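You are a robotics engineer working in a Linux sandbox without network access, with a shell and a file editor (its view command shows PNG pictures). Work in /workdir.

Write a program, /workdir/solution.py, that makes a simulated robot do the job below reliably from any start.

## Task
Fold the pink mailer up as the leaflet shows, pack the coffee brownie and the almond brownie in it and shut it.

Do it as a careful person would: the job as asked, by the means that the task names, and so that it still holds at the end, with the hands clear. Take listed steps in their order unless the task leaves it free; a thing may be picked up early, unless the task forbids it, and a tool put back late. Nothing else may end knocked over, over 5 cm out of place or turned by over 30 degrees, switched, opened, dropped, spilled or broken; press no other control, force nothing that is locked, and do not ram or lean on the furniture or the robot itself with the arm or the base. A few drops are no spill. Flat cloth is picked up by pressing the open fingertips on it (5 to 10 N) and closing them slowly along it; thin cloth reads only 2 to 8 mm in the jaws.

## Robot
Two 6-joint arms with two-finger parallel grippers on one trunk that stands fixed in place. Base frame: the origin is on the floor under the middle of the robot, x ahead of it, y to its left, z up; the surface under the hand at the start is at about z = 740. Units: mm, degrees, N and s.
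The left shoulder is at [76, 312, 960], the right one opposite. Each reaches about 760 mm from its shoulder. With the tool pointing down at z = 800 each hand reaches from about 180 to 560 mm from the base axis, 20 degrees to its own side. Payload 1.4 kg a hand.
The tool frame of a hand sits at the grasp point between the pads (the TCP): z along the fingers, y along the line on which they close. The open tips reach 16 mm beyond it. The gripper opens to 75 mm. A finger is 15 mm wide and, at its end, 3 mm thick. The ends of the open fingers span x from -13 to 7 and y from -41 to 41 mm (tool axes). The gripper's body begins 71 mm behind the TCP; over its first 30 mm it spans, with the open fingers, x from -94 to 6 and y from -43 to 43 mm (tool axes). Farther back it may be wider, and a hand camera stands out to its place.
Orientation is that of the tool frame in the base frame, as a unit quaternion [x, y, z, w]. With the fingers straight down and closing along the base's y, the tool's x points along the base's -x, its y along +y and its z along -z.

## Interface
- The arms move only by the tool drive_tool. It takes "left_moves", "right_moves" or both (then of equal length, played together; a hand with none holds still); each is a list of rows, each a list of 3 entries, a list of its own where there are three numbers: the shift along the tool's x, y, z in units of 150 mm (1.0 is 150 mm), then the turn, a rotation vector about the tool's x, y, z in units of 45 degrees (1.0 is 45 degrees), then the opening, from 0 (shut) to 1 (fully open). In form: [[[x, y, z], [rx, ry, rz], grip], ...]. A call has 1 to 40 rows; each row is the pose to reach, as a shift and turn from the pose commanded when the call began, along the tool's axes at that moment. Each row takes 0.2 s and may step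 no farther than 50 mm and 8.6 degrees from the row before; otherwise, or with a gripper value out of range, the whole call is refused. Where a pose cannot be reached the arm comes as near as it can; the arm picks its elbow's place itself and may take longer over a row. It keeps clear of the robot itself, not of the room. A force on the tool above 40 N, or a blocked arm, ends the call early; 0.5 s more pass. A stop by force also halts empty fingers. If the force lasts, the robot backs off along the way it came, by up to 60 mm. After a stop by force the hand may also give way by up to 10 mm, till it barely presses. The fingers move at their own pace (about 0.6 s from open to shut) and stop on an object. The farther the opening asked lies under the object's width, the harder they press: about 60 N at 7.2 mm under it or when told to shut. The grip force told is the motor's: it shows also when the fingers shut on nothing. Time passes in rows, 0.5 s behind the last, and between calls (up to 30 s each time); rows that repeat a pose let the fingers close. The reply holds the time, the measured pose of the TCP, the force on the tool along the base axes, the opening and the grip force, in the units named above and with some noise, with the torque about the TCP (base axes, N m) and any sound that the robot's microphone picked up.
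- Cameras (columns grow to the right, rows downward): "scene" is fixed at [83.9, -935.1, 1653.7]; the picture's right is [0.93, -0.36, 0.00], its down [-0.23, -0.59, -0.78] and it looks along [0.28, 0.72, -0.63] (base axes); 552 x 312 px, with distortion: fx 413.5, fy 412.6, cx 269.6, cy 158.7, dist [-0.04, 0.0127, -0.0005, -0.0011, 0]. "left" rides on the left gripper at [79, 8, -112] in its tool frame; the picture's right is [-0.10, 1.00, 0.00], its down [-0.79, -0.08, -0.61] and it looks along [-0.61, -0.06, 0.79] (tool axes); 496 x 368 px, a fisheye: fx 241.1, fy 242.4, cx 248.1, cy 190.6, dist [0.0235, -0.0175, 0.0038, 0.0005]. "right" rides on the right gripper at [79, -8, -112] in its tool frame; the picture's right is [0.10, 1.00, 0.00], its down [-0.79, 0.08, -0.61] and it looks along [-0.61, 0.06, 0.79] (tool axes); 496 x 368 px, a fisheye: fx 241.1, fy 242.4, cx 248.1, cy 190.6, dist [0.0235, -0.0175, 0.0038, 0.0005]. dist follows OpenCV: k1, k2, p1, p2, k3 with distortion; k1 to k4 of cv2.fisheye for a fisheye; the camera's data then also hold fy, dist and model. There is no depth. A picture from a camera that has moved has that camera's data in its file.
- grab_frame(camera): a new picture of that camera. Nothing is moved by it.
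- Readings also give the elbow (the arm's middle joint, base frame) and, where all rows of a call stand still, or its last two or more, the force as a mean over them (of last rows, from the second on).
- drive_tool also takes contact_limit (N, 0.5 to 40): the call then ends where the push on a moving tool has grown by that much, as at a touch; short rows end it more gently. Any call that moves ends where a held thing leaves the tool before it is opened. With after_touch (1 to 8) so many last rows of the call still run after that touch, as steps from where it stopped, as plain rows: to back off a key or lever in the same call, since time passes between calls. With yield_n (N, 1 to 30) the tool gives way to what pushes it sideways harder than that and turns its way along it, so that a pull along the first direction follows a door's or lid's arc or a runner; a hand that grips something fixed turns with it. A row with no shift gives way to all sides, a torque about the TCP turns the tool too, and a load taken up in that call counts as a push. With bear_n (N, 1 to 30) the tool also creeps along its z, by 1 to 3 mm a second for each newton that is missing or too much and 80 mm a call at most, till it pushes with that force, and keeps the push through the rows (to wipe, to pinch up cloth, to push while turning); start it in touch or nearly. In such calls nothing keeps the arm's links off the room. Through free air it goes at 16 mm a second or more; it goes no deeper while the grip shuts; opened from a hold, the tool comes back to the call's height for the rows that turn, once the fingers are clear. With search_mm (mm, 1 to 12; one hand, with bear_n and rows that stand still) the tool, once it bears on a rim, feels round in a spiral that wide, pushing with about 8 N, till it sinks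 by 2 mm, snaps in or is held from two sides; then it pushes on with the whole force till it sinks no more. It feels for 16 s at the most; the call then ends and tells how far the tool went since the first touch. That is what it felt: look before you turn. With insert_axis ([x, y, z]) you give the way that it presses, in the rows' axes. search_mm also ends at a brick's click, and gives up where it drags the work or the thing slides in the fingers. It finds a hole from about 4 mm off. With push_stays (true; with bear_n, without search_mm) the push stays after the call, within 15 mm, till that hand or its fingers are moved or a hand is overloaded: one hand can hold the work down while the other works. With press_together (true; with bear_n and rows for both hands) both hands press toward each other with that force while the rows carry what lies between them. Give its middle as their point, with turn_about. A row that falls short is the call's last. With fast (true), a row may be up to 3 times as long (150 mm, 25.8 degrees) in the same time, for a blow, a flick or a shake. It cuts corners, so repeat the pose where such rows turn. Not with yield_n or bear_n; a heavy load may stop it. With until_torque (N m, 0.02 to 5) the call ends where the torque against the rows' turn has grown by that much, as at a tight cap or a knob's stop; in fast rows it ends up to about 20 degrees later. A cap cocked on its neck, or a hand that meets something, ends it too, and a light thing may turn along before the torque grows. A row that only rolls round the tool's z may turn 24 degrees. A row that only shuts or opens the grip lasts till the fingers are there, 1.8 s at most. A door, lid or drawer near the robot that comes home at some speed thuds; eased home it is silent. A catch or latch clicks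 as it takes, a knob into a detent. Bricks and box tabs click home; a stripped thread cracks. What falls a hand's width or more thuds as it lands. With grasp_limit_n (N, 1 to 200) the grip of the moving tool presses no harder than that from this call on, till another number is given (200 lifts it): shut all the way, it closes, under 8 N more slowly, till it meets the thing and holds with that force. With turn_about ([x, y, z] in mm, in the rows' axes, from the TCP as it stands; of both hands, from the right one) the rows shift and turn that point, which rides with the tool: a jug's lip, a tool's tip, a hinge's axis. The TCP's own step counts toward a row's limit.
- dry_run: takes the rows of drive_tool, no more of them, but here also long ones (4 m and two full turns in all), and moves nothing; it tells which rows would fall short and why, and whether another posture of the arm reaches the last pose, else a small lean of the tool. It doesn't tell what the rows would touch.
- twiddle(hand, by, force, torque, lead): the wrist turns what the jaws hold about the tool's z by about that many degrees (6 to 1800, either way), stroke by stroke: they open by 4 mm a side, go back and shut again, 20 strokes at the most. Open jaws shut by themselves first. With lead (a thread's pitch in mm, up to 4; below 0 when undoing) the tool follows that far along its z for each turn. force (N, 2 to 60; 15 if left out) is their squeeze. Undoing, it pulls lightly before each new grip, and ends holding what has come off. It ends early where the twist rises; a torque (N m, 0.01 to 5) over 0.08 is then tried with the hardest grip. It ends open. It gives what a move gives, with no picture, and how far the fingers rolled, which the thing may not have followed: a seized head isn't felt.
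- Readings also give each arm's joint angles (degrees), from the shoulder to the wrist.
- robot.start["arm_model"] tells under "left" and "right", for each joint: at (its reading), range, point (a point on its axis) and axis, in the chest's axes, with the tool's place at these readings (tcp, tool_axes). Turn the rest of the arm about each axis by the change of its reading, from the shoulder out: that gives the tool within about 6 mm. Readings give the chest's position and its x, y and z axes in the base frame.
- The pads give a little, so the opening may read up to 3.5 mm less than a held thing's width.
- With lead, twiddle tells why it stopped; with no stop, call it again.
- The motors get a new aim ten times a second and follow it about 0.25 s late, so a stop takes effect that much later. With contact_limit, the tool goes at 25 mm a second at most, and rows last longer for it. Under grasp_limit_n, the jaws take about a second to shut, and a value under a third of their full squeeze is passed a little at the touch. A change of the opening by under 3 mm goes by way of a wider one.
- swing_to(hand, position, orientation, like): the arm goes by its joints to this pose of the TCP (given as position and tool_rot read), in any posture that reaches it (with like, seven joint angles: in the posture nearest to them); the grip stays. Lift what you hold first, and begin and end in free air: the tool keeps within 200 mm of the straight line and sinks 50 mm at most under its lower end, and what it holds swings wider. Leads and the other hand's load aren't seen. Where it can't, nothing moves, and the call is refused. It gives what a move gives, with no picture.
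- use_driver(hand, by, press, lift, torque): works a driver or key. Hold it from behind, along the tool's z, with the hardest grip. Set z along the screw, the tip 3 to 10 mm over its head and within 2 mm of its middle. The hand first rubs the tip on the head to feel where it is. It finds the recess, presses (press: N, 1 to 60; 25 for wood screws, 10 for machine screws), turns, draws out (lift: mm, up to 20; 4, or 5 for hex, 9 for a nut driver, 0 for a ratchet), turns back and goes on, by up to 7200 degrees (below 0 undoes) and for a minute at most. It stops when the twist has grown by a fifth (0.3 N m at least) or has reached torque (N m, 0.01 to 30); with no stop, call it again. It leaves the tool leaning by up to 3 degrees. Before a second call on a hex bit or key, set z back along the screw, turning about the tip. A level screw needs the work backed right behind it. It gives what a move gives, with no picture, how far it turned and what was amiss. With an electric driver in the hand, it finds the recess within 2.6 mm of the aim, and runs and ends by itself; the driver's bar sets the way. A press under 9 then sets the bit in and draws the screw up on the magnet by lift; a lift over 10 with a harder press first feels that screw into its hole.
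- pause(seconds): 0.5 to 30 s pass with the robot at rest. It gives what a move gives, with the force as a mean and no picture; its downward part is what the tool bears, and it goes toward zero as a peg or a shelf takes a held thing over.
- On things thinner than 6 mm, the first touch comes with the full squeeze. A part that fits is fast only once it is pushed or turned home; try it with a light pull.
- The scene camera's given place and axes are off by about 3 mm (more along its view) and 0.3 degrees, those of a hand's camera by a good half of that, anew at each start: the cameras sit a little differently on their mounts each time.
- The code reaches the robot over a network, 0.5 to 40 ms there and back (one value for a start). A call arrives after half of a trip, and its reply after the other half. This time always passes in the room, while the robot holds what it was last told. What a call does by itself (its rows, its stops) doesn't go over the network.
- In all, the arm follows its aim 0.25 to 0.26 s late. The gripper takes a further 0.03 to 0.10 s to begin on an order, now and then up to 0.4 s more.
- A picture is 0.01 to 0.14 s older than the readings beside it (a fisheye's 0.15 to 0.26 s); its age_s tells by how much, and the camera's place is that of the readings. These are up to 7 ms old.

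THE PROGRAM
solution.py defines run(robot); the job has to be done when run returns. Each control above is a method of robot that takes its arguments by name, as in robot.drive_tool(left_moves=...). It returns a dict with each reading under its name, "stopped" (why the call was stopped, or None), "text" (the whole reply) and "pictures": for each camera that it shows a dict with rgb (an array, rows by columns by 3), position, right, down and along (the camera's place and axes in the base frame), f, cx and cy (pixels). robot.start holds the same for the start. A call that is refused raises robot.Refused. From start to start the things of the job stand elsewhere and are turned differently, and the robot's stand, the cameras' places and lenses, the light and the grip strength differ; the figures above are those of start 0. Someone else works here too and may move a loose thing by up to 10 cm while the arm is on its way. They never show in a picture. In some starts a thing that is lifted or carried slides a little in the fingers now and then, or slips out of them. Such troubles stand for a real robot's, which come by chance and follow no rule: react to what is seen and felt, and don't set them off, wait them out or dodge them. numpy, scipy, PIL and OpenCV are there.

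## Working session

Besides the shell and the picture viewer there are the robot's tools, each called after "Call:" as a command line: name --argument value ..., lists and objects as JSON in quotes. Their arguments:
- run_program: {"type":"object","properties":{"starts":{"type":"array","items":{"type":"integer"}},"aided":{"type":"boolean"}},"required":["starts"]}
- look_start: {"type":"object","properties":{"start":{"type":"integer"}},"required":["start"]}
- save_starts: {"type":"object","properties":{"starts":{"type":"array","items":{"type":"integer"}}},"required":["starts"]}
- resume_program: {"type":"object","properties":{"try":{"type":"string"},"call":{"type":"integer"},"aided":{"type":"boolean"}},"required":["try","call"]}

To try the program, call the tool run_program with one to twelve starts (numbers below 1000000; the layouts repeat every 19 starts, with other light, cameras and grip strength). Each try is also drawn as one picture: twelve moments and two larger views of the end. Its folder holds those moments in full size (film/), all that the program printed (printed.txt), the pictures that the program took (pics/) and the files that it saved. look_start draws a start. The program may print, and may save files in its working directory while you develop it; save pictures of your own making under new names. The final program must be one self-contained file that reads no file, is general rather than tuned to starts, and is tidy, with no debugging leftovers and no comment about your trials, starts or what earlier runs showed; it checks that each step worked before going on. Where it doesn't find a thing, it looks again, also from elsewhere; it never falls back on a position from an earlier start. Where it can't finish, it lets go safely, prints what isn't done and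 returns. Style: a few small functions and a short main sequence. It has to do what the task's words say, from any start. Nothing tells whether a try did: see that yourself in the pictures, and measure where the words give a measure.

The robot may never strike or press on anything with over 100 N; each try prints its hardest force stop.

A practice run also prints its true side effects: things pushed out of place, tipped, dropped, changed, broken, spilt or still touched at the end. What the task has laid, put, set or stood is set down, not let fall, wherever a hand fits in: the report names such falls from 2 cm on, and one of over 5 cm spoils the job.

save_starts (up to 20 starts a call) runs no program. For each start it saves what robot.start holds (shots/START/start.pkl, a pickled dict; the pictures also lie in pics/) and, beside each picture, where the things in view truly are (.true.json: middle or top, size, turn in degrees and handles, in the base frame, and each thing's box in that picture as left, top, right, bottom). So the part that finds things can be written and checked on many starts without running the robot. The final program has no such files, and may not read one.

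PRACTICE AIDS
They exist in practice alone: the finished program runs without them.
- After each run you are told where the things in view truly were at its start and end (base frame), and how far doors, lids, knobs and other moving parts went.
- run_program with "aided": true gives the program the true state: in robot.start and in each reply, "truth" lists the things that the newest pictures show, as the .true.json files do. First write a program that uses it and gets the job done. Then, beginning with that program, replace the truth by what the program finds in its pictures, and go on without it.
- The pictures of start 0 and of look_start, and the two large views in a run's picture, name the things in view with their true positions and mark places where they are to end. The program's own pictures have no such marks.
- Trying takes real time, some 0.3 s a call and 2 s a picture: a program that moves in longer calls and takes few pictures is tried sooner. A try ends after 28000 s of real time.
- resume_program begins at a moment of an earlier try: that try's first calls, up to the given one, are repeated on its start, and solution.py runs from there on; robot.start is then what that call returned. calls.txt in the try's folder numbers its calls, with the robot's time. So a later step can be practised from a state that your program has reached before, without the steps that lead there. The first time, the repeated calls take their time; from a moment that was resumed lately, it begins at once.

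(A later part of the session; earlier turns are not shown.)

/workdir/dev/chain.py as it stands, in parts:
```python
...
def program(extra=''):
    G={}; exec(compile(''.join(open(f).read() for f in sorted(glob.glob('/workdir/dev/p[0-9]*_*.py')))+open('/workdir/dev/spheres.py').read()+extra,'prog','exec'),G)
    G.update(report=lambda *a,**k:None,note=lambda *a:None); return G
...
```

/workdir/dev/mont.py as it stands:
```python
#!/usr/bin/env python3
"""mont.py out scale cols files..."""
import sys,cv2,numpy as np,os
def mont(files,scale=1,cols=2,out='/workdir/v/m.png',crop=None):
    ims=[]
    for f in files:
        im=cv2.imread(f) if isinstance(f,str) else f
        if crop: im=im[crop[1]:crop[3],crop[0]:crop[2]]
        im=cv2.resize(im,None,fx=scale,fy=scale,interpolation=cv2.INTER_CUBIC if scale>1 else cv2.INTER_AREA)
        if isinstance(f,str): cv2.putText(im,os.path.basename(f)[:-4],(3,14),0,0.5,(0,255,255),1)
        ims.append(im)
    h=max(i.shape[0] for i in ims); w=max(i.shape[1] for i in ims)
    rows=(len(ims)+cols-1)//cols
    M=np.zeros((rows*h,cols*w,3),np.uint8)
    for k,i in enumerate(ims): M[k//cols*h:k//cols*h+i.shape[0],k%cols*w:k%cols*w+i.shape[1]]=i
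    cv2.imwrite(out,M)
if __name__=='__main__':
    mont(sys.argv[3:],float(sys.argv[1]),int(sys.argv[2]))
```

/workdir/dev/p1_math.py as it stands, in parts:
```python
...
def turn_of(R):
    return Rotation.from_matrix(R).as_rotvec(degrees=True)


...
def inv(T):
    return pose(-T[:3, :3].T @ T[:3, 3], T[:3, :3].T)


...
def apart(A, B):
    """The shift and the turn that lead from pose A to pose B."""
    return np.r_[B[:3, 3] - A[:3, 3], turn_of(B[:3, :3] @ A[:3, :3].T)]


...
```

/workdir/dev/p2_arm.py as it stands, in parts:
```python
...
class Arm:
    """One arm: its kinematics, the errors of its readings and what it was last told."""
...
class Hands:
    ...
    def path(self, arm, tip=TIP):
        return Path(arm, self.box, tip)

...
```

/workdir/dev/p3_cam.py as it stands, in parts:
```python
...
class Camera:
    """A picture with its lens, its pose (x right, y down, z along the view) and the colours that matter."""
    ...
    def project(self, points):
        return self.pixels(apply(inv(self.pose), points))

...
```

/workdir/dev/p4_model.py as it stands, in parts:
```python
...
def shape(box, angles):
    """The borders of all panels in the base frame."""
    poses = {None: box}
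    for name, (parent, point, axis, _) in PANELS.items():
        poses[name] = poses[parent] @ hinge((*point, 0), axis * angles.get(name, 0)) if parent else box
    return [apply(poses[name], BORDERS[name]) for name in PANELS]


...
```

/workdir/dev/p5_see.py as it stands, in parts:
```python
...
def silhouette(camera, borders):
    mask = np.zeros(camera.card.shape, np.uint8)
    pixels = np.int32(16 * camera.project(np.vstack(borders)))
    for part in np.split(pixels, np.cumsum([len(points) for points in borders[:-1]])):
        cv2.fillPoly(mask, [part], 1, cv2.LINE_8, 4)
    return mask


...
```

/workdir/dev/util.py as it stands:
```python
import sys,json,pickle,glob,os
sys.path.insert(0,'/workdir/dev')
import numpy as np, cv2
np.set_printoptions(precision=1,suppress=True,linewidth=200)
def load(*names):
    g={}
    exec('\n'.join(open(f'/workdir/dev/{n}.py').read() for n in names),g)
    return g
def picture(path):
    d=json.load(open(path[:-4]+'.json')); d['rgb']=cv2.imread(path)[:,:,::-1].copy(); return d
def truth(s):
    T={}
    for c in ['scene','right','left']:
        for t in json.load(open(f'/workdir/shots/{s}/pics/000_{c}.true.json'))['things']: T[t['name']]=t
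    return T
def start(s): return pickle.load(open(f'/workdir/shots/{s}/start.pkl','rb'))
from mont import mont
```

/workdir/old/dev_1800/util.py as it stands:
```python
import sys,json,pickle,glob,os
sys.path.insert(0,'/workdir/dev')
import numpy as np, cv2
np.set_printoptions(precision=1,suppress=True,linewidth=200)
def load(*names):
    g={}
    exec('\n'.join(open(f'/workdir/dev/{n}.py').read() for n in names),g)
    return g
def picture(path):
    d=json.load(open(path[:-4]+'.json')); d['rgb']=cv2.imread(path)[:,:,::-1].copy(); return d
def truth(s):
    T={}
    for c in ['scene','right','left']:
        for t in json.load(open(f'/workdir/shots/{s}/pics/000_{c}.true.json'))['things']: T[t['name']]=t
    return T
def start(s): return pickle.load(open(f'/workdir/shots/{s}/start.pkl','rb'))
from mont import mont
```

Call:
run_program --starts '[17,14]' --aided true

```text
start 17: the program ran to its end; ended at 894 s after 433 calls; force stops 0; side effects: none; picture: runs/047_start17/film.png
truly, at the start (base frame, mm): pink mailer middle [384.0, -31.0, 741.0], turned -90.0 degrees; coffee brownie middle [540.0, 257.0, 750.0], turned 69.0 degrees; pink mailer inside top [388.0, -31.0, 743.0], turned -90.0 degrees; almond brownie middle [364.0, -406.0, 750.0], turned -140.0 degrees; pink mailer right front ear middle [293.0, -154.0, 741.0], turned to -0.0 degrees (shut 90.0, open 0.0); pink mailer right outer wall middle [385.0, -161.0, 741.0], turned to 0.0 degrees (shut 90.0, open 0.0); pink mailer right wall top middle [385.0, -196.0, 741.0], turned to 0.0 degrees (shut 90.0, open 0.0); pink mailer right inner wall middle [385.0, -231.0, 741.0], turned to 0.0 degrees (shut 90.0, open 0.0); pink mailer front wall middle [291.0, -32.0, 741.0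], turned to 0.0 degrees (shut 90.0, open 0.0); pink mailer right back ear middle [476.0, -153.0, 741.0], turned to 0.0 degrees (shut 90.0, open 0.0); pink mailer back wall middle [477.0, -31.0, 741.0], turned to -0.0 degrees (shut 90.0, open 0.0); pink mailer left front ear middle [291.0, 90.0, 741.0], turned to -0.0 degrees (shut 90.0, open 0.0); pink mailer left outer wall middle [383.0, 99.0, 741.0], turned to 0.0 degrees (shut 90.0, open 0.0); pink mailer right lid wing middle [570.0, -141.0, 741.0], turned to 0.0 degrees (shut 90.0, open 0.0); pink mailer left inner wall middle [382.0, 168.0, 741.0], turned to 0.0 degrees (shut 90.0, open 0.0); pink mailer lid middle [568.0, -30.0, 741.0], turned to -0.0 degrees (shut 90.0, open 0.0)
truly, at the end (base frame, mm): pink mailer left wall top middle [452.0, 98.0, 804.0], turned to 92.4 degrees (shut 90.0, open 0.0); pink mailer right wall top middle [427.0, -90.0, 805.0], turned to 90.0 degrees (shut 90.0, open 0.0); pink mailer left lid wing middle [454.0, 90.0, 779.0], turned to 89.0 degrees (shut 90.0, open 0.0); pink mailer left outer wall middle [453.0, 102.0, 773.0], turned to 89.6 degrees (shut 90.0, open 0.0); pink mailer right lid wing middle [430.0, -83.0, 779.0], turned to 89.0 degrees (shut 90.0, open 0.0); pink mailer right outer wall middle [426.0, -94.0, 773.0], turned to 89.6 degrees (shut 90.0, open 0.0); pink mailer right inner wall middle [427.0, -87.0, 774.0], turned to 89.4 degrees (shut 90.0, open 0.0); pink mailer lid middle [442.0, 4.0, 802.0], turned to 93.2 degrees (shut 90.0, open 0.0); pink mailer front wall middle [378.0, 12.0, 773.0], turned to 88.7 degrees (shut 90.0, open 0.0); pink mailer back wall middle [501.0, -4.0, 773.0], turned to 89.0 degrees (shut 90.0, open 0.0); leaflet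 middle [791.0, 17.0, 873.0], turned -84.0 degrees
truly, parts that move: pink mailer right front ear turns from 90 (shut) to 0 (open) degrees: -0 at the start, -11.5 to 171.8 on the way, 89.5 at the end; pink mailer right outer wall turns from 90 (shut) to 0 (open) degrees: 0 at the start, -0.1 to 90.4 on the way, 89.6 at the end; pink mailer right wall top turns from 90 (shut) to 0 (open) degrees: 0 at the start, -2 to 90.5 on the way, 90 at the end; pink mailer right inner wall turns from 90 (shut) to 0 (open) degrees: 0 at the start, 0 to 110.3 on the way, 89.4 at the end; pink mailer front wall turns from 90 (shut) to 0 (open) degrees: 0 at the start, 0 to 140.5 on the way, 88.7 at the end; pink mailer right back ear turns from 90 (shut) to 0 (open) degrees: 0 at the start, 0 to 154.1 on the way, 89.5 at the end; pink mailer back wall turns from 90 (shut) to 0 (open) degrees: -0 at the start, -0 to 128.6 on the way, 89 at the end; pink mailer left front ear turns from 90 (shut) to 0 (open) degrees: -0 at the start, -11.5 to 172 on the way, 89.6 at the end

start 14: the program ran to its end; ended at 311 s after 140 calls; force stops 0; side effects: none; picture: runs/047_start14/film.png
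truly, at the start (base frame, mm): pink mailer middle [475.0, 228.0, 741.0], turned 143.0 degrees; coffee brownie middle [444.0, 541.0, 750.0], turned 91.0 degrees; pink mailer inside top [472.0, 224.0, 743.0], turned 143.0 degrees; almond brownie middle [480.0, -241.0, 750.0], turned 124.0 degrees; pink mailer right inner wall middle [316.0, 348.0, 741.0], turned to 0.0 degrees (shut 90.0, open 0.0); pink mailer right wall top middle [343.0, 327.0, 741.0], turned to 0.0 degrees (shut 90.0, open 0.0); pink mailer right outer wall middle [371.0, 306.0, 741.0], turned to 0.0 degrees (shut 90.0, open 0.0); pink mailer right back ear middle [322.0, 228.0, 741.0], turned to 0.0 degrees (shut 90.0, open 0.0); pink mailer right front ear middle [433.0, 375.0, 741.0], turned to -0.0 degrees (shut 90.0, open 0.0); pink mailer right lid wing middle [275.0, 146.0, 741.0], turned to 0.0 degrees (shut 90.0, open 0.0); pink mailer back wall middle [419.0, 153.0, 741.0], turned to -0.0 degrees (shut 90.0, open 0.0); pink mailer front wall middle [531.0, 301.0, 741.0], turned to 0.0 degrees (shut 90.0, open 0.0); pink mailer lid middle [363.0, 80.0, 741.0], turned to 0.0 degrees (shut 90.0, open 0.0); pink mailer tuck flap middle [310.0, 11.0, 741.0], turned to -0.0 degrees (shut 90.0, open 0.0); pink mailer left outer wall middle [578.0, 149.0, 741.0], turned to 0.0 degrees (shut 90.0, open 0.0); pink mailer left back ear middle [517.0, 81.0, 741.0], turned to 0.0 degrees (shut 90.0, open 0.0)
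truly, at the end (base frame, mm): pink mailer middle [475.0, 228.0, 741.0], turned 143.0 degrees; coffee brownie middle [444.0, 541.0, 750.0], turned 91.0 degrees; pink mailer inside top [472.0, 224.0, 743.0], turned 143.0 degrees; almond brownie middle [480.0, -241.0, 750.0], turned 124.0 degrees; pink mailer right inner wall middle [316.0, 348.0, 741.0], turned to 0.0 degrees (shut 90.0, open 0.0)
truly, parts that move: pink mailer right inner wall turns from 90 (shut) to 0 (open) degrees: 0 at the start, 0 to 0 on the way, 0 at the end; pink mailer right wall top turns from 90 (shut) to 0 (open) degrees: 0 at the start, 0 to 0 on the way, 0 at the end; pink mailer right outer wall turns from 90 (shut) to 0 (open) degrees: 0 at the start, 0 to 0 on the way, 0 at the end; pink mailer right back ear turns from 90 (shut) to 0 (open) degrees: 0 at the start, 0 to 0 on the way, 0 at the end; pink mailer right front ear turns from 90 (shut) to 0 (open) degrees: -0 at the start, -0 to -0 on the way, -0 at the end; pink mailer right lid wing turns from 90 (shut) to 0 (open) degrees: 0 at the start, 0 to 0 on the way, 0 at the end; pink mailer back wall turns from 90 (shut) to 0 (open) degrees: -0 at the start, -0 to -0 on the way, -0 at the end; pink mailer front wall turns from 90 (shut) to 0 (open) degrees: 0 at the start, 0 to 0 on the way, 0 at the end
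NotDone("the hands' cameras did not get a steady view of the blank")
```

```bash
cd /workdir; grep -v "edges\|misfit" runs/047_start17/log.txt | cut -c1-210; grep "misfit" runs/047_start17/log.txt | cut -c1-100
```

```text
== checkpoint calibrate call 0 t=0.0
#5 fit 0.99 0.1s true(384,-31,-90) err(4.0,1.5,0.5) 
   . almond mark 0.24
#5 almond true (364,-406,750,-140,0) err [-2.  2.  0.]
   . coffee mark 0.22
#5 coffee true (540,257,750,69,0) err [ 5. -2.  1.]
#59 fit 0.99 0.1s true(384,-31,-90) err(4.0,1.5,0.5) 
   . almond mark 0.24
#59 almond true (364,-406,750,-140,0) err [-2.  2.  0.]
   . coffee mark 0.22
#59 coffee true (540,257,750,69,0) err [ 4. -2.  1.]
== checkpoint clear_table call 59 t=135.0
   . almond mark 0.37
#61 almond true (364,-406,750,-140,0) err [ 1. -6.  0.]
   . almond mark 0.39
#63 almond true (364,-406,750,-140,0) err [ 3.  -5.   1.5]
#65 gripped:  | r tip(374,-22,7) off(-2,0,-2) F(0,0,1) g40
#67 lifted: box=384,-31,-90,0 alm=366,-406,768,-139 cof=540,256,750,69 | r tip(375,-20,26) off(-1,2,2) F(0,0,0) g40
#70 down: alm=382,-438,750,179 | r tip(408,-4,7) off(-2,0,-1) F(0,0,-1) g40
   . almond mark 0.38
#73 almond true (382,-438,750,179,0) err [ 2.  -5.  -0.5]
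   . coffee mark 0.26
#76 coffee true (540,257,750,69,0) err [4. 1. 1.]
   . coffee mark 0.31
#81 coffee true (540,257,750,69,0) err [ 3. -4.  1.]
#84 gripped:  | l tip(-287,159,7) off(-1,-2,-2) F(0,0,1) g40
#86 lifted: cof=538,256,764,69 | l tip(-288,157,20) off(-1,-3,-4) F(0,0,2) g40
#90 down: cof=382,446,750,179 | l tip(-480,3,8) off(0,-1,-1) F(0,0,-1) g40
   . coffee mark 0.23
#93 coffee true (382,446,750,179,0) err [ 0. -3.  1.]
#97 fit 0.97 0.1s true(384,-31,-90) err(2.1,1.4,0.0) 
   . fit 0.97
== checkpoint begin_back call 97 t=210.9
#101 slid:  | l tip(-146,-7,4) off(5,4,3) F(-3,-1,-8) g0 | r tip(79,-8,4) off(6,8,3) F(-4,-2,-8) g0
#105 fit 0.97 0.1s true(379,-6,-90) err(4.0,-0.2,0.5) 
   . fit 0.97
#111 squeezed:  | r tip(117,56,1) off(-1,-1,0) F(0,0,-18) g60
#113 roll 58: B=2 box=380,-6,-90,1 | r tip(119,60,-3) off(2,-4,-4) F(0,1,-18) g51
#117 opened: box=380,-6,-90,0 | r tip(116,51,42) off(-2,6,2) F(0,-1,0) g64
#120 fit 0.97 0.2s true(380,-6,-90) err(5.2,1.4,0.3) 
   SUPERVISED
   . fit 1.0
#124 squeezed:  | r tip(116,57,1) off(-2,0,0) F(0,0,-18) g60
#126 roll 58: B=61 | r tip(120,62,-2) off(1,-4,-3) F(0,1,-18) g55
#130 opened: B=23 | r tip(117,50,41) off(-1,5,1) F(0,-1,1) g64
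#133 fit 0.97 0.2s true(380,-6,-90) err(3.9,2.4,0.1) 
   . fit 0.97
#141 back top: B=91 Rbe=6 | l tip(-18,-27,3) off(-3,0,1) F(1,0,-19) g52 | r tip(81,64,54) off(6,1,2) F(-3,-3,-1) g0
#144 back free: B=40 Rbe=1 box=380,-6,-89,0 | l tip(-11,-24,64) off(4,5,4) F(0,0,-1) g52 | r tip(211,121,101) off(-1,2,4) F(0,-1,0) g0
#148 fit 0.97 0.2s true(380,-6,-89) err(2.3,1.6,-0.2) 
   . fit 0.97
== checkpoint raise_back call 148 t=322.0
#160 back top: B=129 Lid=-15 | l tip(-3,-97,1) off(-3,2,-1) F(1,0,-18) g30 | r tip(72,32,39) off(3,10,4) F(-2,-8,-9) g0
  #161 t=355.3 ['the left forearm leant on something, up to 4 N'] @ push_back:25<finish_back:1<bend:4
#163 back free: B=62 Lid=-2 box=380,-6,-90,0 | l tip(9,-91,70) off(9,10,9) F(0,0,-3) g30 | r tip(206,90,116) off(0,2,3) F(0,-1,-1) g0
#167 fit 0.96 0.3s true(380,-6,-90) err(2.3,1.4,0.1) 
   . fit 0.96
#171 slid:  | l tip(-135,59,4) off(2,-5,3) F(-1,4,-8) g0 | r tip(120,54,4) off(3,-8,3) F(-1,4,-8) g0
#175 fit 0.97 0.2s true(426,0,-90) err(3.2,1.0,0.0) 
   . fit 0.97
== checkpoint raise_front call 175 t=377.1
#180 squeezed:  | l tip(-166,-14,3) off(-1,0,1) F(0,0,-19) g61
#182 roll 45: B=58 Li=46 box=426,2,-90,0 | l tip(-168,-14,1) off(2,0,1) F(-1,0,-19) g57
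#186 opened: Li=15 box=426,0,-90,0 | l tip(-149,-25,37) off(0,0,-1) F(0,0,1) g72
#189 fit 0.97 0.2s true(426,0,-90) err(1.8,1.7,-0.5) Li=15[20]
   . fit 0.97
#193 squeezed:  | r tip(166,-14,2) off(2,-1,0) F(0,0,-18) g60
#195 roll 45: Ri=46 box=426,-1,-90,0 | r tip(168,-14,1) off(-3,-1,0) F(1,0,-18) g57
#199 opened: Ri=15 box=427,0,-90,0 | r tip(148,-24,38) off(-1,2,0) F(0,0,0) g72
#202 fit 0.97 0.2s true(427,0,-90) err(2.5,0.8,-0.2) Ri=15 Li=15
   . fit 0.97
#206 squeezed:  | r tip(63,-61,1) off(3,-3,0) F(-1,1,-20) g61
#208 roll 41: F=43 box=426,0,-90,0 | r tip(61,-62,2) off(2,2,2) F(0,-1,-19) g59
#212 opened: F=15 | r tip(75,-42,35) off(-1,0,-1) F(0,0,0) g72
#215 fit 0.98 0.2s true(426,0,-90) err(3.5,1.5,0.1) Ri=15 Li=15
   . fit 0.98
#227 front top: F=140 Rfe=-12 Lfe=-12 box=427,0,-90,0 | l tip(-13,30,2) off(-1,2,0) F(0,0,-18) g24 | r tip(65,-23,32) off(-3,2,1) F(1,6,-8) g41
#230 front free: F=75 Rfe=-1 Lfe=-1 box=427,-1,-90,0 | l tip(-6,33,88) off(5,6,8) F(0,0,-2) g24 | r tip(125,-78,138) off(-2,3,4) F(0,0,-2) g40
#233 fit 0.98 0.2s true(427,-1,-90) err(2.8,1.0,0.5) Ri=15 Li=15
   . fit 0.98
== checkpoint turn_ears call 233 t=502.9
#240 back ear top: B=47 Lbe=153 | l tip(-52,58,33) off(3,5,7) F(1,2,-2) g0 | r tip(141,-13,2) off(2,-1,1) F(0,0,-18) g55
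#242 back ear free: Lbe=79 | l tip(-181,45,65) off(0,5,2) F(0,-1,0) g0
#247 front ear top: F=64 Lfe=172 box=427,0,-90,0 | l tip(-54,-56,23) off(1,-8,1) F(0,-1,-1) g0
#249 front ear free: Lfe=91 | l tip(-181,-30,57) off(0,2,0) F(0,0,0) g0
#253 fit 0.98 0.4s true(427,0,-90) err(3.2,2.0,0.0) Ri=15 Lfe=91[85] Lbe=79[85] Li=15[18]
   . fit 0.98
#262 back ear top: B=52 Rbe=154 | l tip(-141,-12,3) off(-1,-1,1) F(0,0,-19) g55 | r tip(57,55,27) off(1,-5,-2) F(-2,4,-3) g0
#264 back ear free: Rbe=80 | r tip(180,46,62) off(0,0,-4) F(1,-1,2) g0
#268 front ear top: Rfe=172 | r tip(54,-60,27) off(-1,-8,0) F(-1,-1,-1) g0
#270 front ear free: Rfe=90 | r tip(180,-36,60) off(0,3,-2) F(1,-1,1) g0
#274 fit 0.98 0.5s true(427,0,-90) err(3.2,1.5,0.5) Rfe=90[85] Rbe=80[85] Ri=15[19] Lfe=91[85] Lbe=79[85] Li=15[18]
   . fit 0.98
== checkpoint raise_sides call 274 t=593.7
#279 landed: F=67 B=46 Rfe=93 | l tip(-99,79,65) off(-2,4,-1) F(0,-1,-5) g62 | r tip(96,-55,70) off(-1,5,2) F(0,-1,-6) g0
#281 squared: F=92 B=92 Rfe=91 Lbe=69 | l tip(-104,28,61) off(-7,1,4) F(4,0,-15) g62 | r tip(97,-27,60) off(1,1,3) F(-1,2,-13) g0
#284 pressed: Lbe=72 | l tip(-103,-7,60) off(-5,-3,3) F(3,2,-23) g48 | r tip(167,-24,106) off(0,4,0) F(0,-1,0) g0
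  #288 STOPPED stopped in row 31 (right hand): the held thing left the tool; the commanded pose is now the measured one @ roll_side:9<raise_side:6<raise_sides:1
#290 rolled: B=89 Rbe=90 Ro=89 Rr=58 Ri=109 Lbe=80 box=429,2,-89,0 | l tip(-101,-5,60) off(-4,-1,3) F(2,1,-23) g48 | r tip(88,38,41) off(-2,14,16) F(-3,2,-8) g16
#293 rim 7 14 0: Rr=70 | r tip(93,-40,71) off(-2,2,5) F(0,2,-17) g9
  #295 STOPPED stopped in row 4 (right hand): the held thing left the tool; the commanded pose is now the measured one @ lock_side:7<raise_side:7<raise_sides:1
  #296 t=639.6 ['heard: click, click'] @ lock_side:7<raise_side:7<raise_sides:1
#298 rim 7 14 0: Rr=90 Ri=90 box=430,2,-89,0 | l tip(-147,-4,119) off(-1,0,0) F(0,0,0) g48 | r tip(93,-40,70) off(-2,2,3) F(0,0,-15) g9
#301 fit 0.99 0.3s true(430,2,-89) err(9.3,1.2,0.1) F=91 B=88[92] Lid=-2[-7] Rfe=90[85] Rbe=90[85] Ro=90[96] Rr=90 Ri=90 Lfe=91[85] Lbe=79[85]
   SUPERVISED
   . fit 1.0
  #306 STOPPED stopped in row 31 (left hand): the held thing left the tool; the commanded pose is now the measured one @ roll_side:9<raise_side:6<raise_sides:3
#308 rolled: B=87 Lbe=90 Lo=90 Lr=32 Li=131 box=434,0,-91,0 | l tip(-84,35,38) off(5,12,14) F(2,1,-6) g17 | r tip(99,-42,69) off(-2,2,3) F(0,0,-15) g9
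  #309 STOPPED stopped in row 5 (left hand): the held thing left the tool; the commanded pose is now the measured one @ lock_side:3<raise_side:7<raise_sides:3
#312 rim 7 14 0: Lr=59 Li=120 | l tip(-92,-38,72) off(4,4,6) F(0,1,-17) g8
#314 rim 10.2 27 0: Lr=69 Li=110 | l tip(-95,-42,65) off(0,0,-1) F(0,0,-26) g12
#316 rim 7 14 0:  | l tip(-92,-37,71) off(4,5,5) F(0,0,-16) g9
#318 rim 10.2 27 -3:  | l tip(-92,-42,66) off(3,0,0) F(-1,0,-26) g11
#320 rim 7 14 -3:  | l tip(-90,-38,71) off(5,4,5) F(-1,0,-15) g9
#322 rim 10.2 28 -3:  | l tip(-92,-42,65) off(3,0,-1) F(-1,0,-27) g11
#324 rim 7 14 -3:  | l tip(-91,-37,71) off(5,5,5) F(-1,-1,-15) g9
  #325 t=693.1 ['heard: click, click'] @ press_rim:3<lock_side:11<raise_side:7
#326 rim 10.2 28 -6: Lr=94 Li=86 | l tip(-91,-41,63) off(4,1,-3) F(-2,-2,-25) g12
#328 rim 7 14 -6:  | l tip(-88,-37,68) off(8,5,2) F(-2,-2,-12) g10
#330 free:  | l tip(-91,-59,167) off(4,4,12) F(0,3,-6) g34 | r tip(99,-60,158) off(-2,5,3) F(0,-2,0) g34
#333 fit 0.93 0.6s true(434,0,-91) err(3.8,-10.8,-0.2) F=91[103] Lid=-2[5] Rfe=90 Rbe=90 Ro=90 Rr=90 Ri=89 Lbe=90[79] Lo=90 Lr=93 Li=87[90]
   SUPERVISED
   . fit 1.0
== checkpoint pack_both call 333 t=704.6
   . almond mark 0.38
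#337 almond true (382,-438,750,179,0) err [ 1.  -5.  -0.5]
   . almond mark 0.39
#339 almond true (382,-438,750,179,0) err [ 3.  -5.  -0.5]
#341 gripped:  | r tip(445,-41,9) off(1,-1,0) F(0,0,0) g40
#343 lifted: alm=388,-442,766,179 | r tip(446,-38,24) off(3,3,0) F(0,0,1) g40
#351 down: Lid=-6 box=443,1,-97,0 alm=464,8,752,-91 | r tip(-2,26,8) off(-2,1,-3) F(0,0,-1) g40
#356 fit 0.88 0.6s true(444,1,-97) err(2.0,-2.2,-0.4) F=91[95] Lid=-3[1] Ro=90 Rr=90 Ri=89 Lbe=90 Lo=90 Lr=93 Li=87
   . fit 0.88
   . almond mark 0.43
#359 almond true (463,7,753,-91,0) err [ 2.6 -3.5 -0.5]
   . coffee mark 0.23
#363 coffee true (382,446,750,179,0) err [ 0. -2.  1.]
   . coffee mark 0.14
#367 coffee true (382,446,750,179,0) err [ 4. -2.  1.]
#369 gripped:  | l tip(-433,-112,7) off(1,0,-2) F(0,0,1) g40
#371 lifted: Lid=-3 box=444,1,-97,0 cof=388,446,772,180 | l tip(-436,-107,27) off(-2,6,3) F(0,-1,0) g40
#379 down: cof=420,8,768,83 | l tip(1,-21,23) off(1,1,12) F(0,0,-6) g40
#384 fit 0.57 0.5s true(443,1,-97) err(2.3,3.2,-2.2) F=89[92] B=86 Ro=90 Rr=90 Ri=89 Lbe=90 Lo=90 Lr=93 Li=87
   SUPERVISED
   . fit 1.0
   . coffee mark 0.42
#387 coffee true (419,9,753,85,0) err [ 2.8 -3.2  2. ]
== checkpoint shut_lid call 387 t=806.7
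#390 fit 0.74 0.5s true(443,1,-97) err(4.7,3.6,-0.0) B=86 Ro=90 Rr=90 Ri=89 Lbe=90 Lo=90 Lr=93 Li=87
   SUPERVISED
   . fit 1.0
#395 gripped: Lid=0 Rw=23 Lw=20 box=446,-1,-96,0 alm=468,6,752,-90 cof=420,8,752,86 | l tip(-105,65,130) off(2,2,2) F(0,0,0) g2 | r tip(103,70,128) off(-3,8,-2) F(2,-2,3) g2
#397 lowered: F=89 Lid=41 Tk=-6 Rw=92 Lw=94 box=435,3,-99,0 alm=456,8,752,-93 cof=408,12,752,83 | l tip(-83,1,99) off(2,-2,-1) F(0,3,-2) g2 | r tip(87,2,102) off(2,-1,2) F(-1,2,-2) g3
#399 left the wing: Tk=-1 Rw=87 box=437,3,-98,0 alm=456,8,752,-92 cof=410,12,752,85 | r tip(221,-64,132) off(1,11,3) F(2,-4,4) g30
#405 on tuck: 
#407 left the wing: Tk=1 Lw=87 alm=458,8,752,-92 | l tip(-225,-65,133) off(-6,10,4) F(1,-1,0) g30
#411 propped: alm=456,8,752,-92 cof=410,12,752,84 | l tip(-87,-42,62) off(-1,-2,0) F(1,1,-8) g0
  #419 STOPPED stopped in row 4 (right hand): the held thing left the tool; the commanded pose is now the measured one @ tuck_in:15<shut_lid:3<steps:3
#422 tuck folded [ 0.   0.6 -0.6]: Tk=136 alm=458,8,752,-92 cof=410,12,752,85 | r tip(11,-2,118) off(1,7,1) F(0,2,-2) g37
#425 unpropped: Lr=92 box=438,4,-98,0 alm=458,10,752,-92 cof=412,12,752,84 | l tip(-171,-35,94) off(-2,5,0) F(1,-1,0) g0 | r tip(9,-4,118) off(-1,6,1) F(0,-1,-1) g37
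#427 pressed: B=89 Lid=93 Tk=86 Rw=89 Lw=89 box=440,4,-98,0 alm=460,10,752,-92 cof=412,12,752,85 | l tip(-171,-37,95) off(-2,3,1) F(1,0,-1) g0 | r tip(7,-40,67) off(-2,13,1) F(0,-2,-7) g70
#429 lid free:  | r tip(3,-45,130) off(-6,9,5) F(1,-1,-2) g70
#433 fit 0.98 0.6s true(440,4,-98) err(2.6,1.3,-0.0) F=89 B=89 Lid=93[90] Tk=86 Rw=89 Ro=90 Rr=90 Lbe=90 Lw=89 Lo=90 Lr=92 Li=87
   . fit 0.98
== checkpoint end call 433 t=894.3
wall 1728 sim 894.3
   . left misfit 2 change [-5.7 -2.  -2.4 -2.8 -2.6 -0.8]
   . left misfit 4 change [-4.1 -0.5  1.1 -0.  -0.7  0.1]
   . left misfit 6 change [-1.1  1.3  1.9 -0.  -0.4 -0. ]
   . left misfit 8 change [-1.2  0.3 -0.2  0.3  0.3 -0. ]
   . left misfit 15 change [ 0.8  1.6 -1.   0.3  0.2  0.2]
   . left misfit 17 change [-1.1  0.1 -1.4 -0.3 -0.  -0.1]
   . left misfit 23 change [ 1.6 -1.   1.5 -0.2  0.1 -0.2]
   . left misfit 31 change [ 0.7 -0.2 -1.  -0.3 -0.3  0.2]
   . right misfit 1 change [-1.5 -1.3  5.7  0.1 -2.6  0.3]
   . right misfit 1 change [-0.7 -0.1 -3.1  0.1 -0.3  0.1]
   . right misfit 3 change [-1.5  1.6 -0.2 -0.1  0.1  0.3]
   . right misfit 5 change [-0.3 -1.  -1.3 -0.  -0.6 -0. ]
   . right misfit 8 change [-0.7 -1.8  0.4  0.  -0.2  0.2]
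   . right misfit 14 change [ 0.9 -0.6 -0.3 -0.4  0.1 -0.3]
   . right misfit 15 change [-0.5  0.1 -0.7 -0.1  0.1 -0. ]
   . right misfit 16 change [0.6 0.1 0.  0.2 0.1 0.1]
   . right misfit 24 change [ 0.6  0.2 -1.3  0.2 -0.2 -0.2]
```

```bash
cd /workdir; head -c 3500 runs/047_start14/log.txt
```

```text
== checkpoint calibrate call 0 t=0.0
#5 fit 0.98 0.1s true(475,228,143) err(-3.0,4.0,-1.0) 
   . almond mark 0.18
#5 almond true (480,-241,750,124,0) err [-4.  9. 12.]
   . coffee mark 0.28
#5 coffee true (444,541,750,91,0) err [ 0.  -2.   0.5]
   . edges 406 of 437
   . left misfit 2 change [-0.5 -1.6  6.7  2.7  2.5  1.1]
   . edges 330 of 352
   . left misfit 4 change [ 0.9 -1.5  0.6  0.2  0.3 -0.3]
   . edges 369 of 412
   . left misfit 6 change [-0.8 -1.3 -1.9  0.   0.6 -0.1]
   . edges 259 of 282
   . left misfit 8 change [ 2.3 -1.9  0.7 -0.  -0.3  0.1]
   . edges 355 of 384
   . left misfit 12 change [-2.   4.1 -0.3 -0.5 -0.1 -0.6]
   . edges 223 of 240
   . left misfit 19 change [-1.6  1.6 -1.7  0.1  0.3 -0.3]
   . edges 306 of 329
   . left misfit 22 change [-1.  -1.5  1.3  0.  -0.2 -0. ]
   . edges 400 of 445
   . left misfit 25 change [ 0.4  0.4 -0.2 -0.4 -0.2 -0.1]
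   . edges 361 of 408
   . left misfit 36 change [ 0.9 -0.6 -1.1 -0.2 -0.5  0. ]
   . edges 430 of 454
   . right misfit 3 change [-8.1 -9.1  6.7 -1.5  3.  -2.7]
   . edges 418 of 466
   . right misfit 4 change [ 0.8 -3.  -1.1  0.1  0.   0.1]
   . edges 363 of 379
   . right misfit 5 change [ 1.8 -1.3  3.3 -0.   0.3  0.1]
   . edges 339 of 372
   . right misfit 7 change [-3.5  1.8 -2.  -0.   0.   0. ]
#48 fit 0.98 0.0s true(475,228,143) err(-1.0,3.0,0.0) 
   . almond mark 0.18
#48 almond true (480,-241,750,124,0) err [-4.  9. 12.]
   . coffee mark 0.28
#48 coffee true (444,541,750,91,0) err [ 0.  -2.   0.5]
   . edges 409 of 435
   . left misfit 2 change [-4.4  0.2  6.1  2.5  2.4  2.1]
   . edges 320 of 342
   . left misfit 5 change [ 3.8 -3.2 -1.2  0.6  0.6 -0.3]
   . edges 382 of 425
   . left misfit 6 change [-0.5 -1.9  0.2  0.   0.2 -0.1]
   . edges 259 of 280
   . left misfit 8 change [-0.6 -2.  -0.1 -0.  -0.2 -0. ]
   . edges 342 of 370
   . left misfit 14 change [-3.4  3.8 -0.7 -0.3  0.2 -0.7]
   . edges 225 of 240
   . left misfit 20 change [-1.4  1.8 -0.7  0.4  0.2 -0. ]
   . edges 303 of 329
   . left misfit 23 change [-0.1 -1.2  2.1  0.2 -0.3 -0. ]
   . edges 391 of 443
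   . left misfit 28 change [ 1.5  0.6  0.5 -0.5 -0.  -0. ]
   . edges 368 of 407
   . left misfit 37 change [ 0.9 -0.5 -0.9 -0.1 -0.5 -0.1]
   . edges 430 of 457
   . right misfit 3 change [-0.3 -7.6  6.2 -1.4  3.1 -1.7]
   . edges 416 of 464
   . right misfit 4 change [ 0.3 -1.9 -0.2 -0.   0.1  0.3]
   . edges 372 of 392
   . right misfit 5 change [ 2.6 -2.   3.2 -0.2  0.4  0.3]
   . edges 338 of 375
   . right misfit 6 change [-2.8  0.5 -1.3  0.1 -0.2 -0.1]
#93 fit 0.98 0.1s true(475,228,143) err(-3.0,4.0,-1.0) 
   . almond mark 0.18
#93 almond true (480,-241,750,124,0) err [-5.  8. 12.]
   . coffee mark 0.28
#93 coffee true (444,541,750,91,0) err [ 0.  -2.   0.5]
   . edges 410 of 436
   . left misfit 2 change [-0.9 -1.4  5.6  2.4  2.5  1. ]
   . edges 331 of 351
   . left misfit 3 change [ 1.3 -2.3  1.   0.5  0.3 -0.2]
   . edges 378 of 419
   . left misfit 4 change [-0.2 -1.6 -0.9  0.1  0.4  0. ]
   . edges 60 of 77
   . edges 350 of 372
   . left misfit 7 change [-2.5  4.6 -1.7 -0.3 -0.1 -0.6]
   . edges 216 of 236
   . left misfit 8 change [-0.9  0.7 -0.7 -0.1  0.1 -0.2]
   . edges 302 of 328
   . left misfit 11 change [-1.  -1.2  1.   0.1  0.  -0.1]
   . edges 398 of 451
   . left misfit 22 change [ 0.2 -0.7 -0.  -0.3 -0.8 -0. ]
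   . edges 367 of 405
   . left misfit 29 change [ 1.4 -0.3 -0.5 -0.2 -0.2 -0. ]
   . edges 440 of 459
   . right misfit 2 change [-7.3 -8.8  3.6 -1.4  3.
```

```bash
cd /workdir; cat > dev/fits.py <<'EOF'
"""offline tracker data"""
import sys,glob; sys.path.insert(0,'/workdir/dev')
from util import *
from chain import program
G=program(); globals().update({k:v for k,v in G.items() if not k.startswith('__') and k not in('start','truth','program')})
def cases(run):
    d=glob.glob(f'/workdir/runs/{run}*')[0]; S={s['n']:s for s in pickle.load(open(d+'/shots.pkl','rb'))}; F=pickle.load(open(d+'/fits.pkl','rb')); off=np.eye(4); out=[]
    for f in F:
        cams=[]
        for n in f['ns']:
            c=Camera(S[n]['pic']); c.pose=S[n]['pose']; c.rgb=S[n]['pic']['rgb']; cams.append(c)
        if not cams[0].fisheye:
            if f['true'][0] is not None: off=f['out'][0]@inv(f['true'][0])
            continue
        if f['true'][0] is None: continue
        out.append(dict(f,cams=cams,B=f.get('off',off)@f['true'][0],A=f['true'][1],at=S[n]['at']))
    return out
def err(B,T): d=apart(np.eye(4),inv(B)@T); return np.array([d[0],d[1],d[5]])
def overlay(c,box,angles,img=None):
    im=(c.rgb[:,:,::-1] if img is None else cv2.cvtColor(np.uint8(np.clip(img*127+127,0,255)),cv2.COLOR_GRAY2BGR)).copy()
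    for p in shape(box,angles): cv2.polylines(im,[np.int32(16*c.project(p))],True,(0,200,0),1,cv2.LINE_AA,4)
    return im
EOF
cat > /tmp/a.py <<'EOF'
import sys; sys.path.insert(0,'/workdir/dev')
from fits import *
C=cases('047_start17'); ims=[]
for f in C:
    print(f['ns'],err(f['B'],f['out'][0]),end='; ')
    if f['ns'][-1] in (333,384):
        A={**f['angles'],**f['A']}
        for c in f['cams']: ims+=[overlay(c,f['B'],A),overlay(c,f['B'],A,c.card)]
mont(ims,0.8,4)
EOF
python3 /tmp/a.py
```

```text
[96, 97] [-1.9 -0.1 -0.5]; [104, 105] [-0.1 -1.5  0. ]; [119, 120] [ 1.2  0.1 -0.2]; [132, 133] [-0.1  1.2 -0.4]; [147, 148] [-1.8  0.4 -0.7]; [166, 167] [-1.8  0.2 -0.4]; [174, 175] [-0.5 -0.2 -0.5]; [188, 189] [-1.8  0.5 -1. ]; [201, 202] [-1.1 -0.4 -0.8]; [214, 215] [-0.1  0.3 -0.4]; [232, 233] [-0.8 -0.2 -0. ]; [252, 253] [-0.5  0.8 -0.5]; [273, 274] [-0.5  0.3 -0. ]; [301] [ 5.7 -0.  -0.4]; [332, 333] [  0.2 -12.1  -0.7]; [355, 356] [-1.4 -3.8 -0.9]; [383, 384] [-1.   1.6 -2.7]; [389, 390] [ 1.4  1.9 -0.5]; [432, 433] [-0.7 -0.3 -0.5]; 
```

View /workdir/v/m.png

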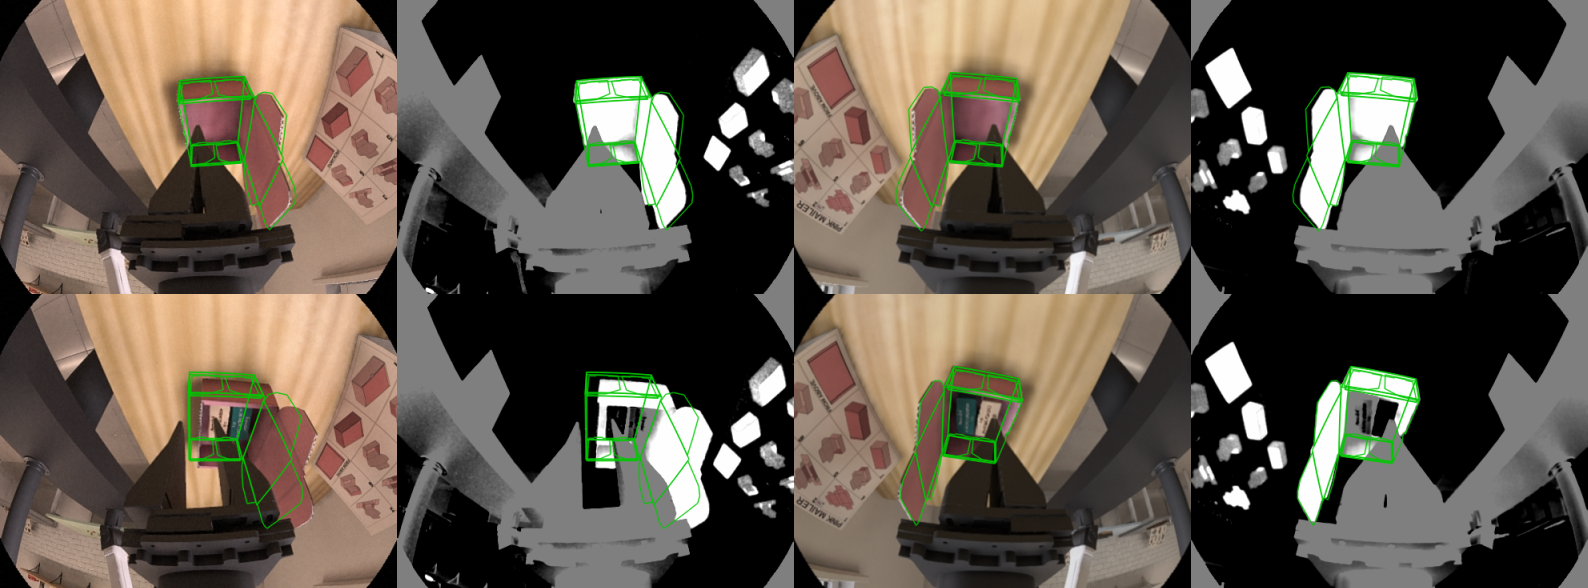

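```bash
cd /workdir; sed -n 378,391p runs/047_start17/calls.txt; cat > /tmp/a.py <<'EOF'
import sys; sys.path.insert(0,'/workdir/dev')
from fits import *
S={s['n']:s for s in pickle.load(open('/workdir/runs/047_start17/shots.pkl','rb'))}
a=Arm(start(17),'left')
for n in (332,355,379,383,384,387,389):
    s=S[n]; print(n,s['cam'],s['pic'].get('age_s'),s['tools']['left'][0][:3,3],s['tools']['left'][1],(s['pose']@inv(a.mount))[:3,3],turn_of((s['pose']@inv(a.mount))[:3,:3]@s['tools']['left'][0][:3,:3].T))
for f in cases('047_start17'):
    if f['ns'][-1] in (301,333,356,390):
        def rate(B,A): 
            b=shape(B,A); return sum(c.card[silhouette(c,b)>0].sum() for c in f['cams'])
        print(f['ns'],rate(f['B'],{**f['angles'],**f['A']}),rate(*f['out'][:2]),{k:round(v) for k,v in f['angles'].items()})
EOF
python3 /tmp/a.py
```

```text
378 792.3 s drive_tool
379 792.3 s grab_frame
380 795.8 s drive_tool
381 798.6 s drive_tool
382 801.4 s drive_tool
383 801.4 s grab_frame
384 801.5 s grab_frame
385 803.7 s drive_tool
386 806.7 s drive_tool
387 806.7 s grab_frame
388 810.5 s drive_tool
389 810.5 s grab_frame
390 810.6 s grab_frame
391 814.3 s drive_tool
332 left 0.225 [412.1 183.3 969.7] 0.0 [413.4 182.6 970.8] [-0.1 -0.2  0.1]
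355 left 0.231 [418.3 178.7 968.8] 0.0 [419.4 178.  970.2] [-0.1 -0.2  0. ]
379 scene 0.086 [421.    2.9 780.7] 39.8 [  76.8  397.4 1614.2] [  24.   -79.7 -104. ]
383 left 0.234 [414.8 183.3 964.8] 20.7 [415.9 182.5 965.7] [ 0.  -0.1  0. ]
384 right 0.229 [415.4 183.  964.6] 20.7 [ 425.1 -181.1  964.9] [   2.9   -0.6 -169. ]
387 left 0.206 [382.5  32.6 983.2] 0.0 [383.2  32.7 984.4] [ 0.2 -0.2  0.1]
389 left 0.225 [420.4 184.5 970.8] 0.0 [421.2 183.6 971.9] [-0.  -0.2  0.1]
[301] 19270.412 19332.824 {'floor': 0, 'front': 85, 'back': 85, 'lid': -4, 'tuck': 0, ('front ear', 1): 85, ('back ear', 1): 85, ('wing', 1): 0, ('outer', 1): 90, ('rim', 1): 90, ('inner', 1): 90, ('front ear', -1): 85, ('back ear', -1): 85, ('wing', -1): 0, ('outer', -1): 0, ('rim', -1): 0, ('inner', -1): 18}
[332, 333] 24269.682 25849.824 {'floor': 0, 'front': 85, 'back': 85, 'lid': -7, 'tuck': 0, ('front ear', 1): 90, ('back ear', 1): 90, ('wing', 1): 0, ('outer', 1): 90, ('rim', 1): 90, ('inner', 1): 90, ('front ear', -1): 91, ('back ear', -1): 79, ('wing', -1): 0, ('outer', -1): 90, ('rim', -1): 90, ('inner', -1): 90}
[355, 356] 15777.448 22880.424 {'floor': 0, 'front': 91, 'back': 79, 'lid': 5, 'tuck': 0, ('front ear', 1): 90, ('back ear', 1): 90, ('wing', 1): 0, ('outer', 1): 90, ('rim', 1): 90, ('inner', 1): 89, ('front ear', -1): 91, ('back ear', -1): 90, ('wing', -1): 0, ('outer', -1): 90, ('rim', -1): 93, ('inner', -1): 87}
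[389, 390] 18078.89 18175.287 {'floor': 0, 'front': 89, 'back': 86, 'lid': 0, 'tuck': 0, ('front ear', 1): 90, ('back ear', 1): 90, ('wing', 1): 0, ('outer', 1): 90, ('rim', 1): 90, ('inner', 1): 89, ('front ear', -1): 91, ('back ear', -1): 90, ('wing', -1): 0, ('outer', -1): 90, ('rim', -1): 93, ('inner', -1): 87}
```

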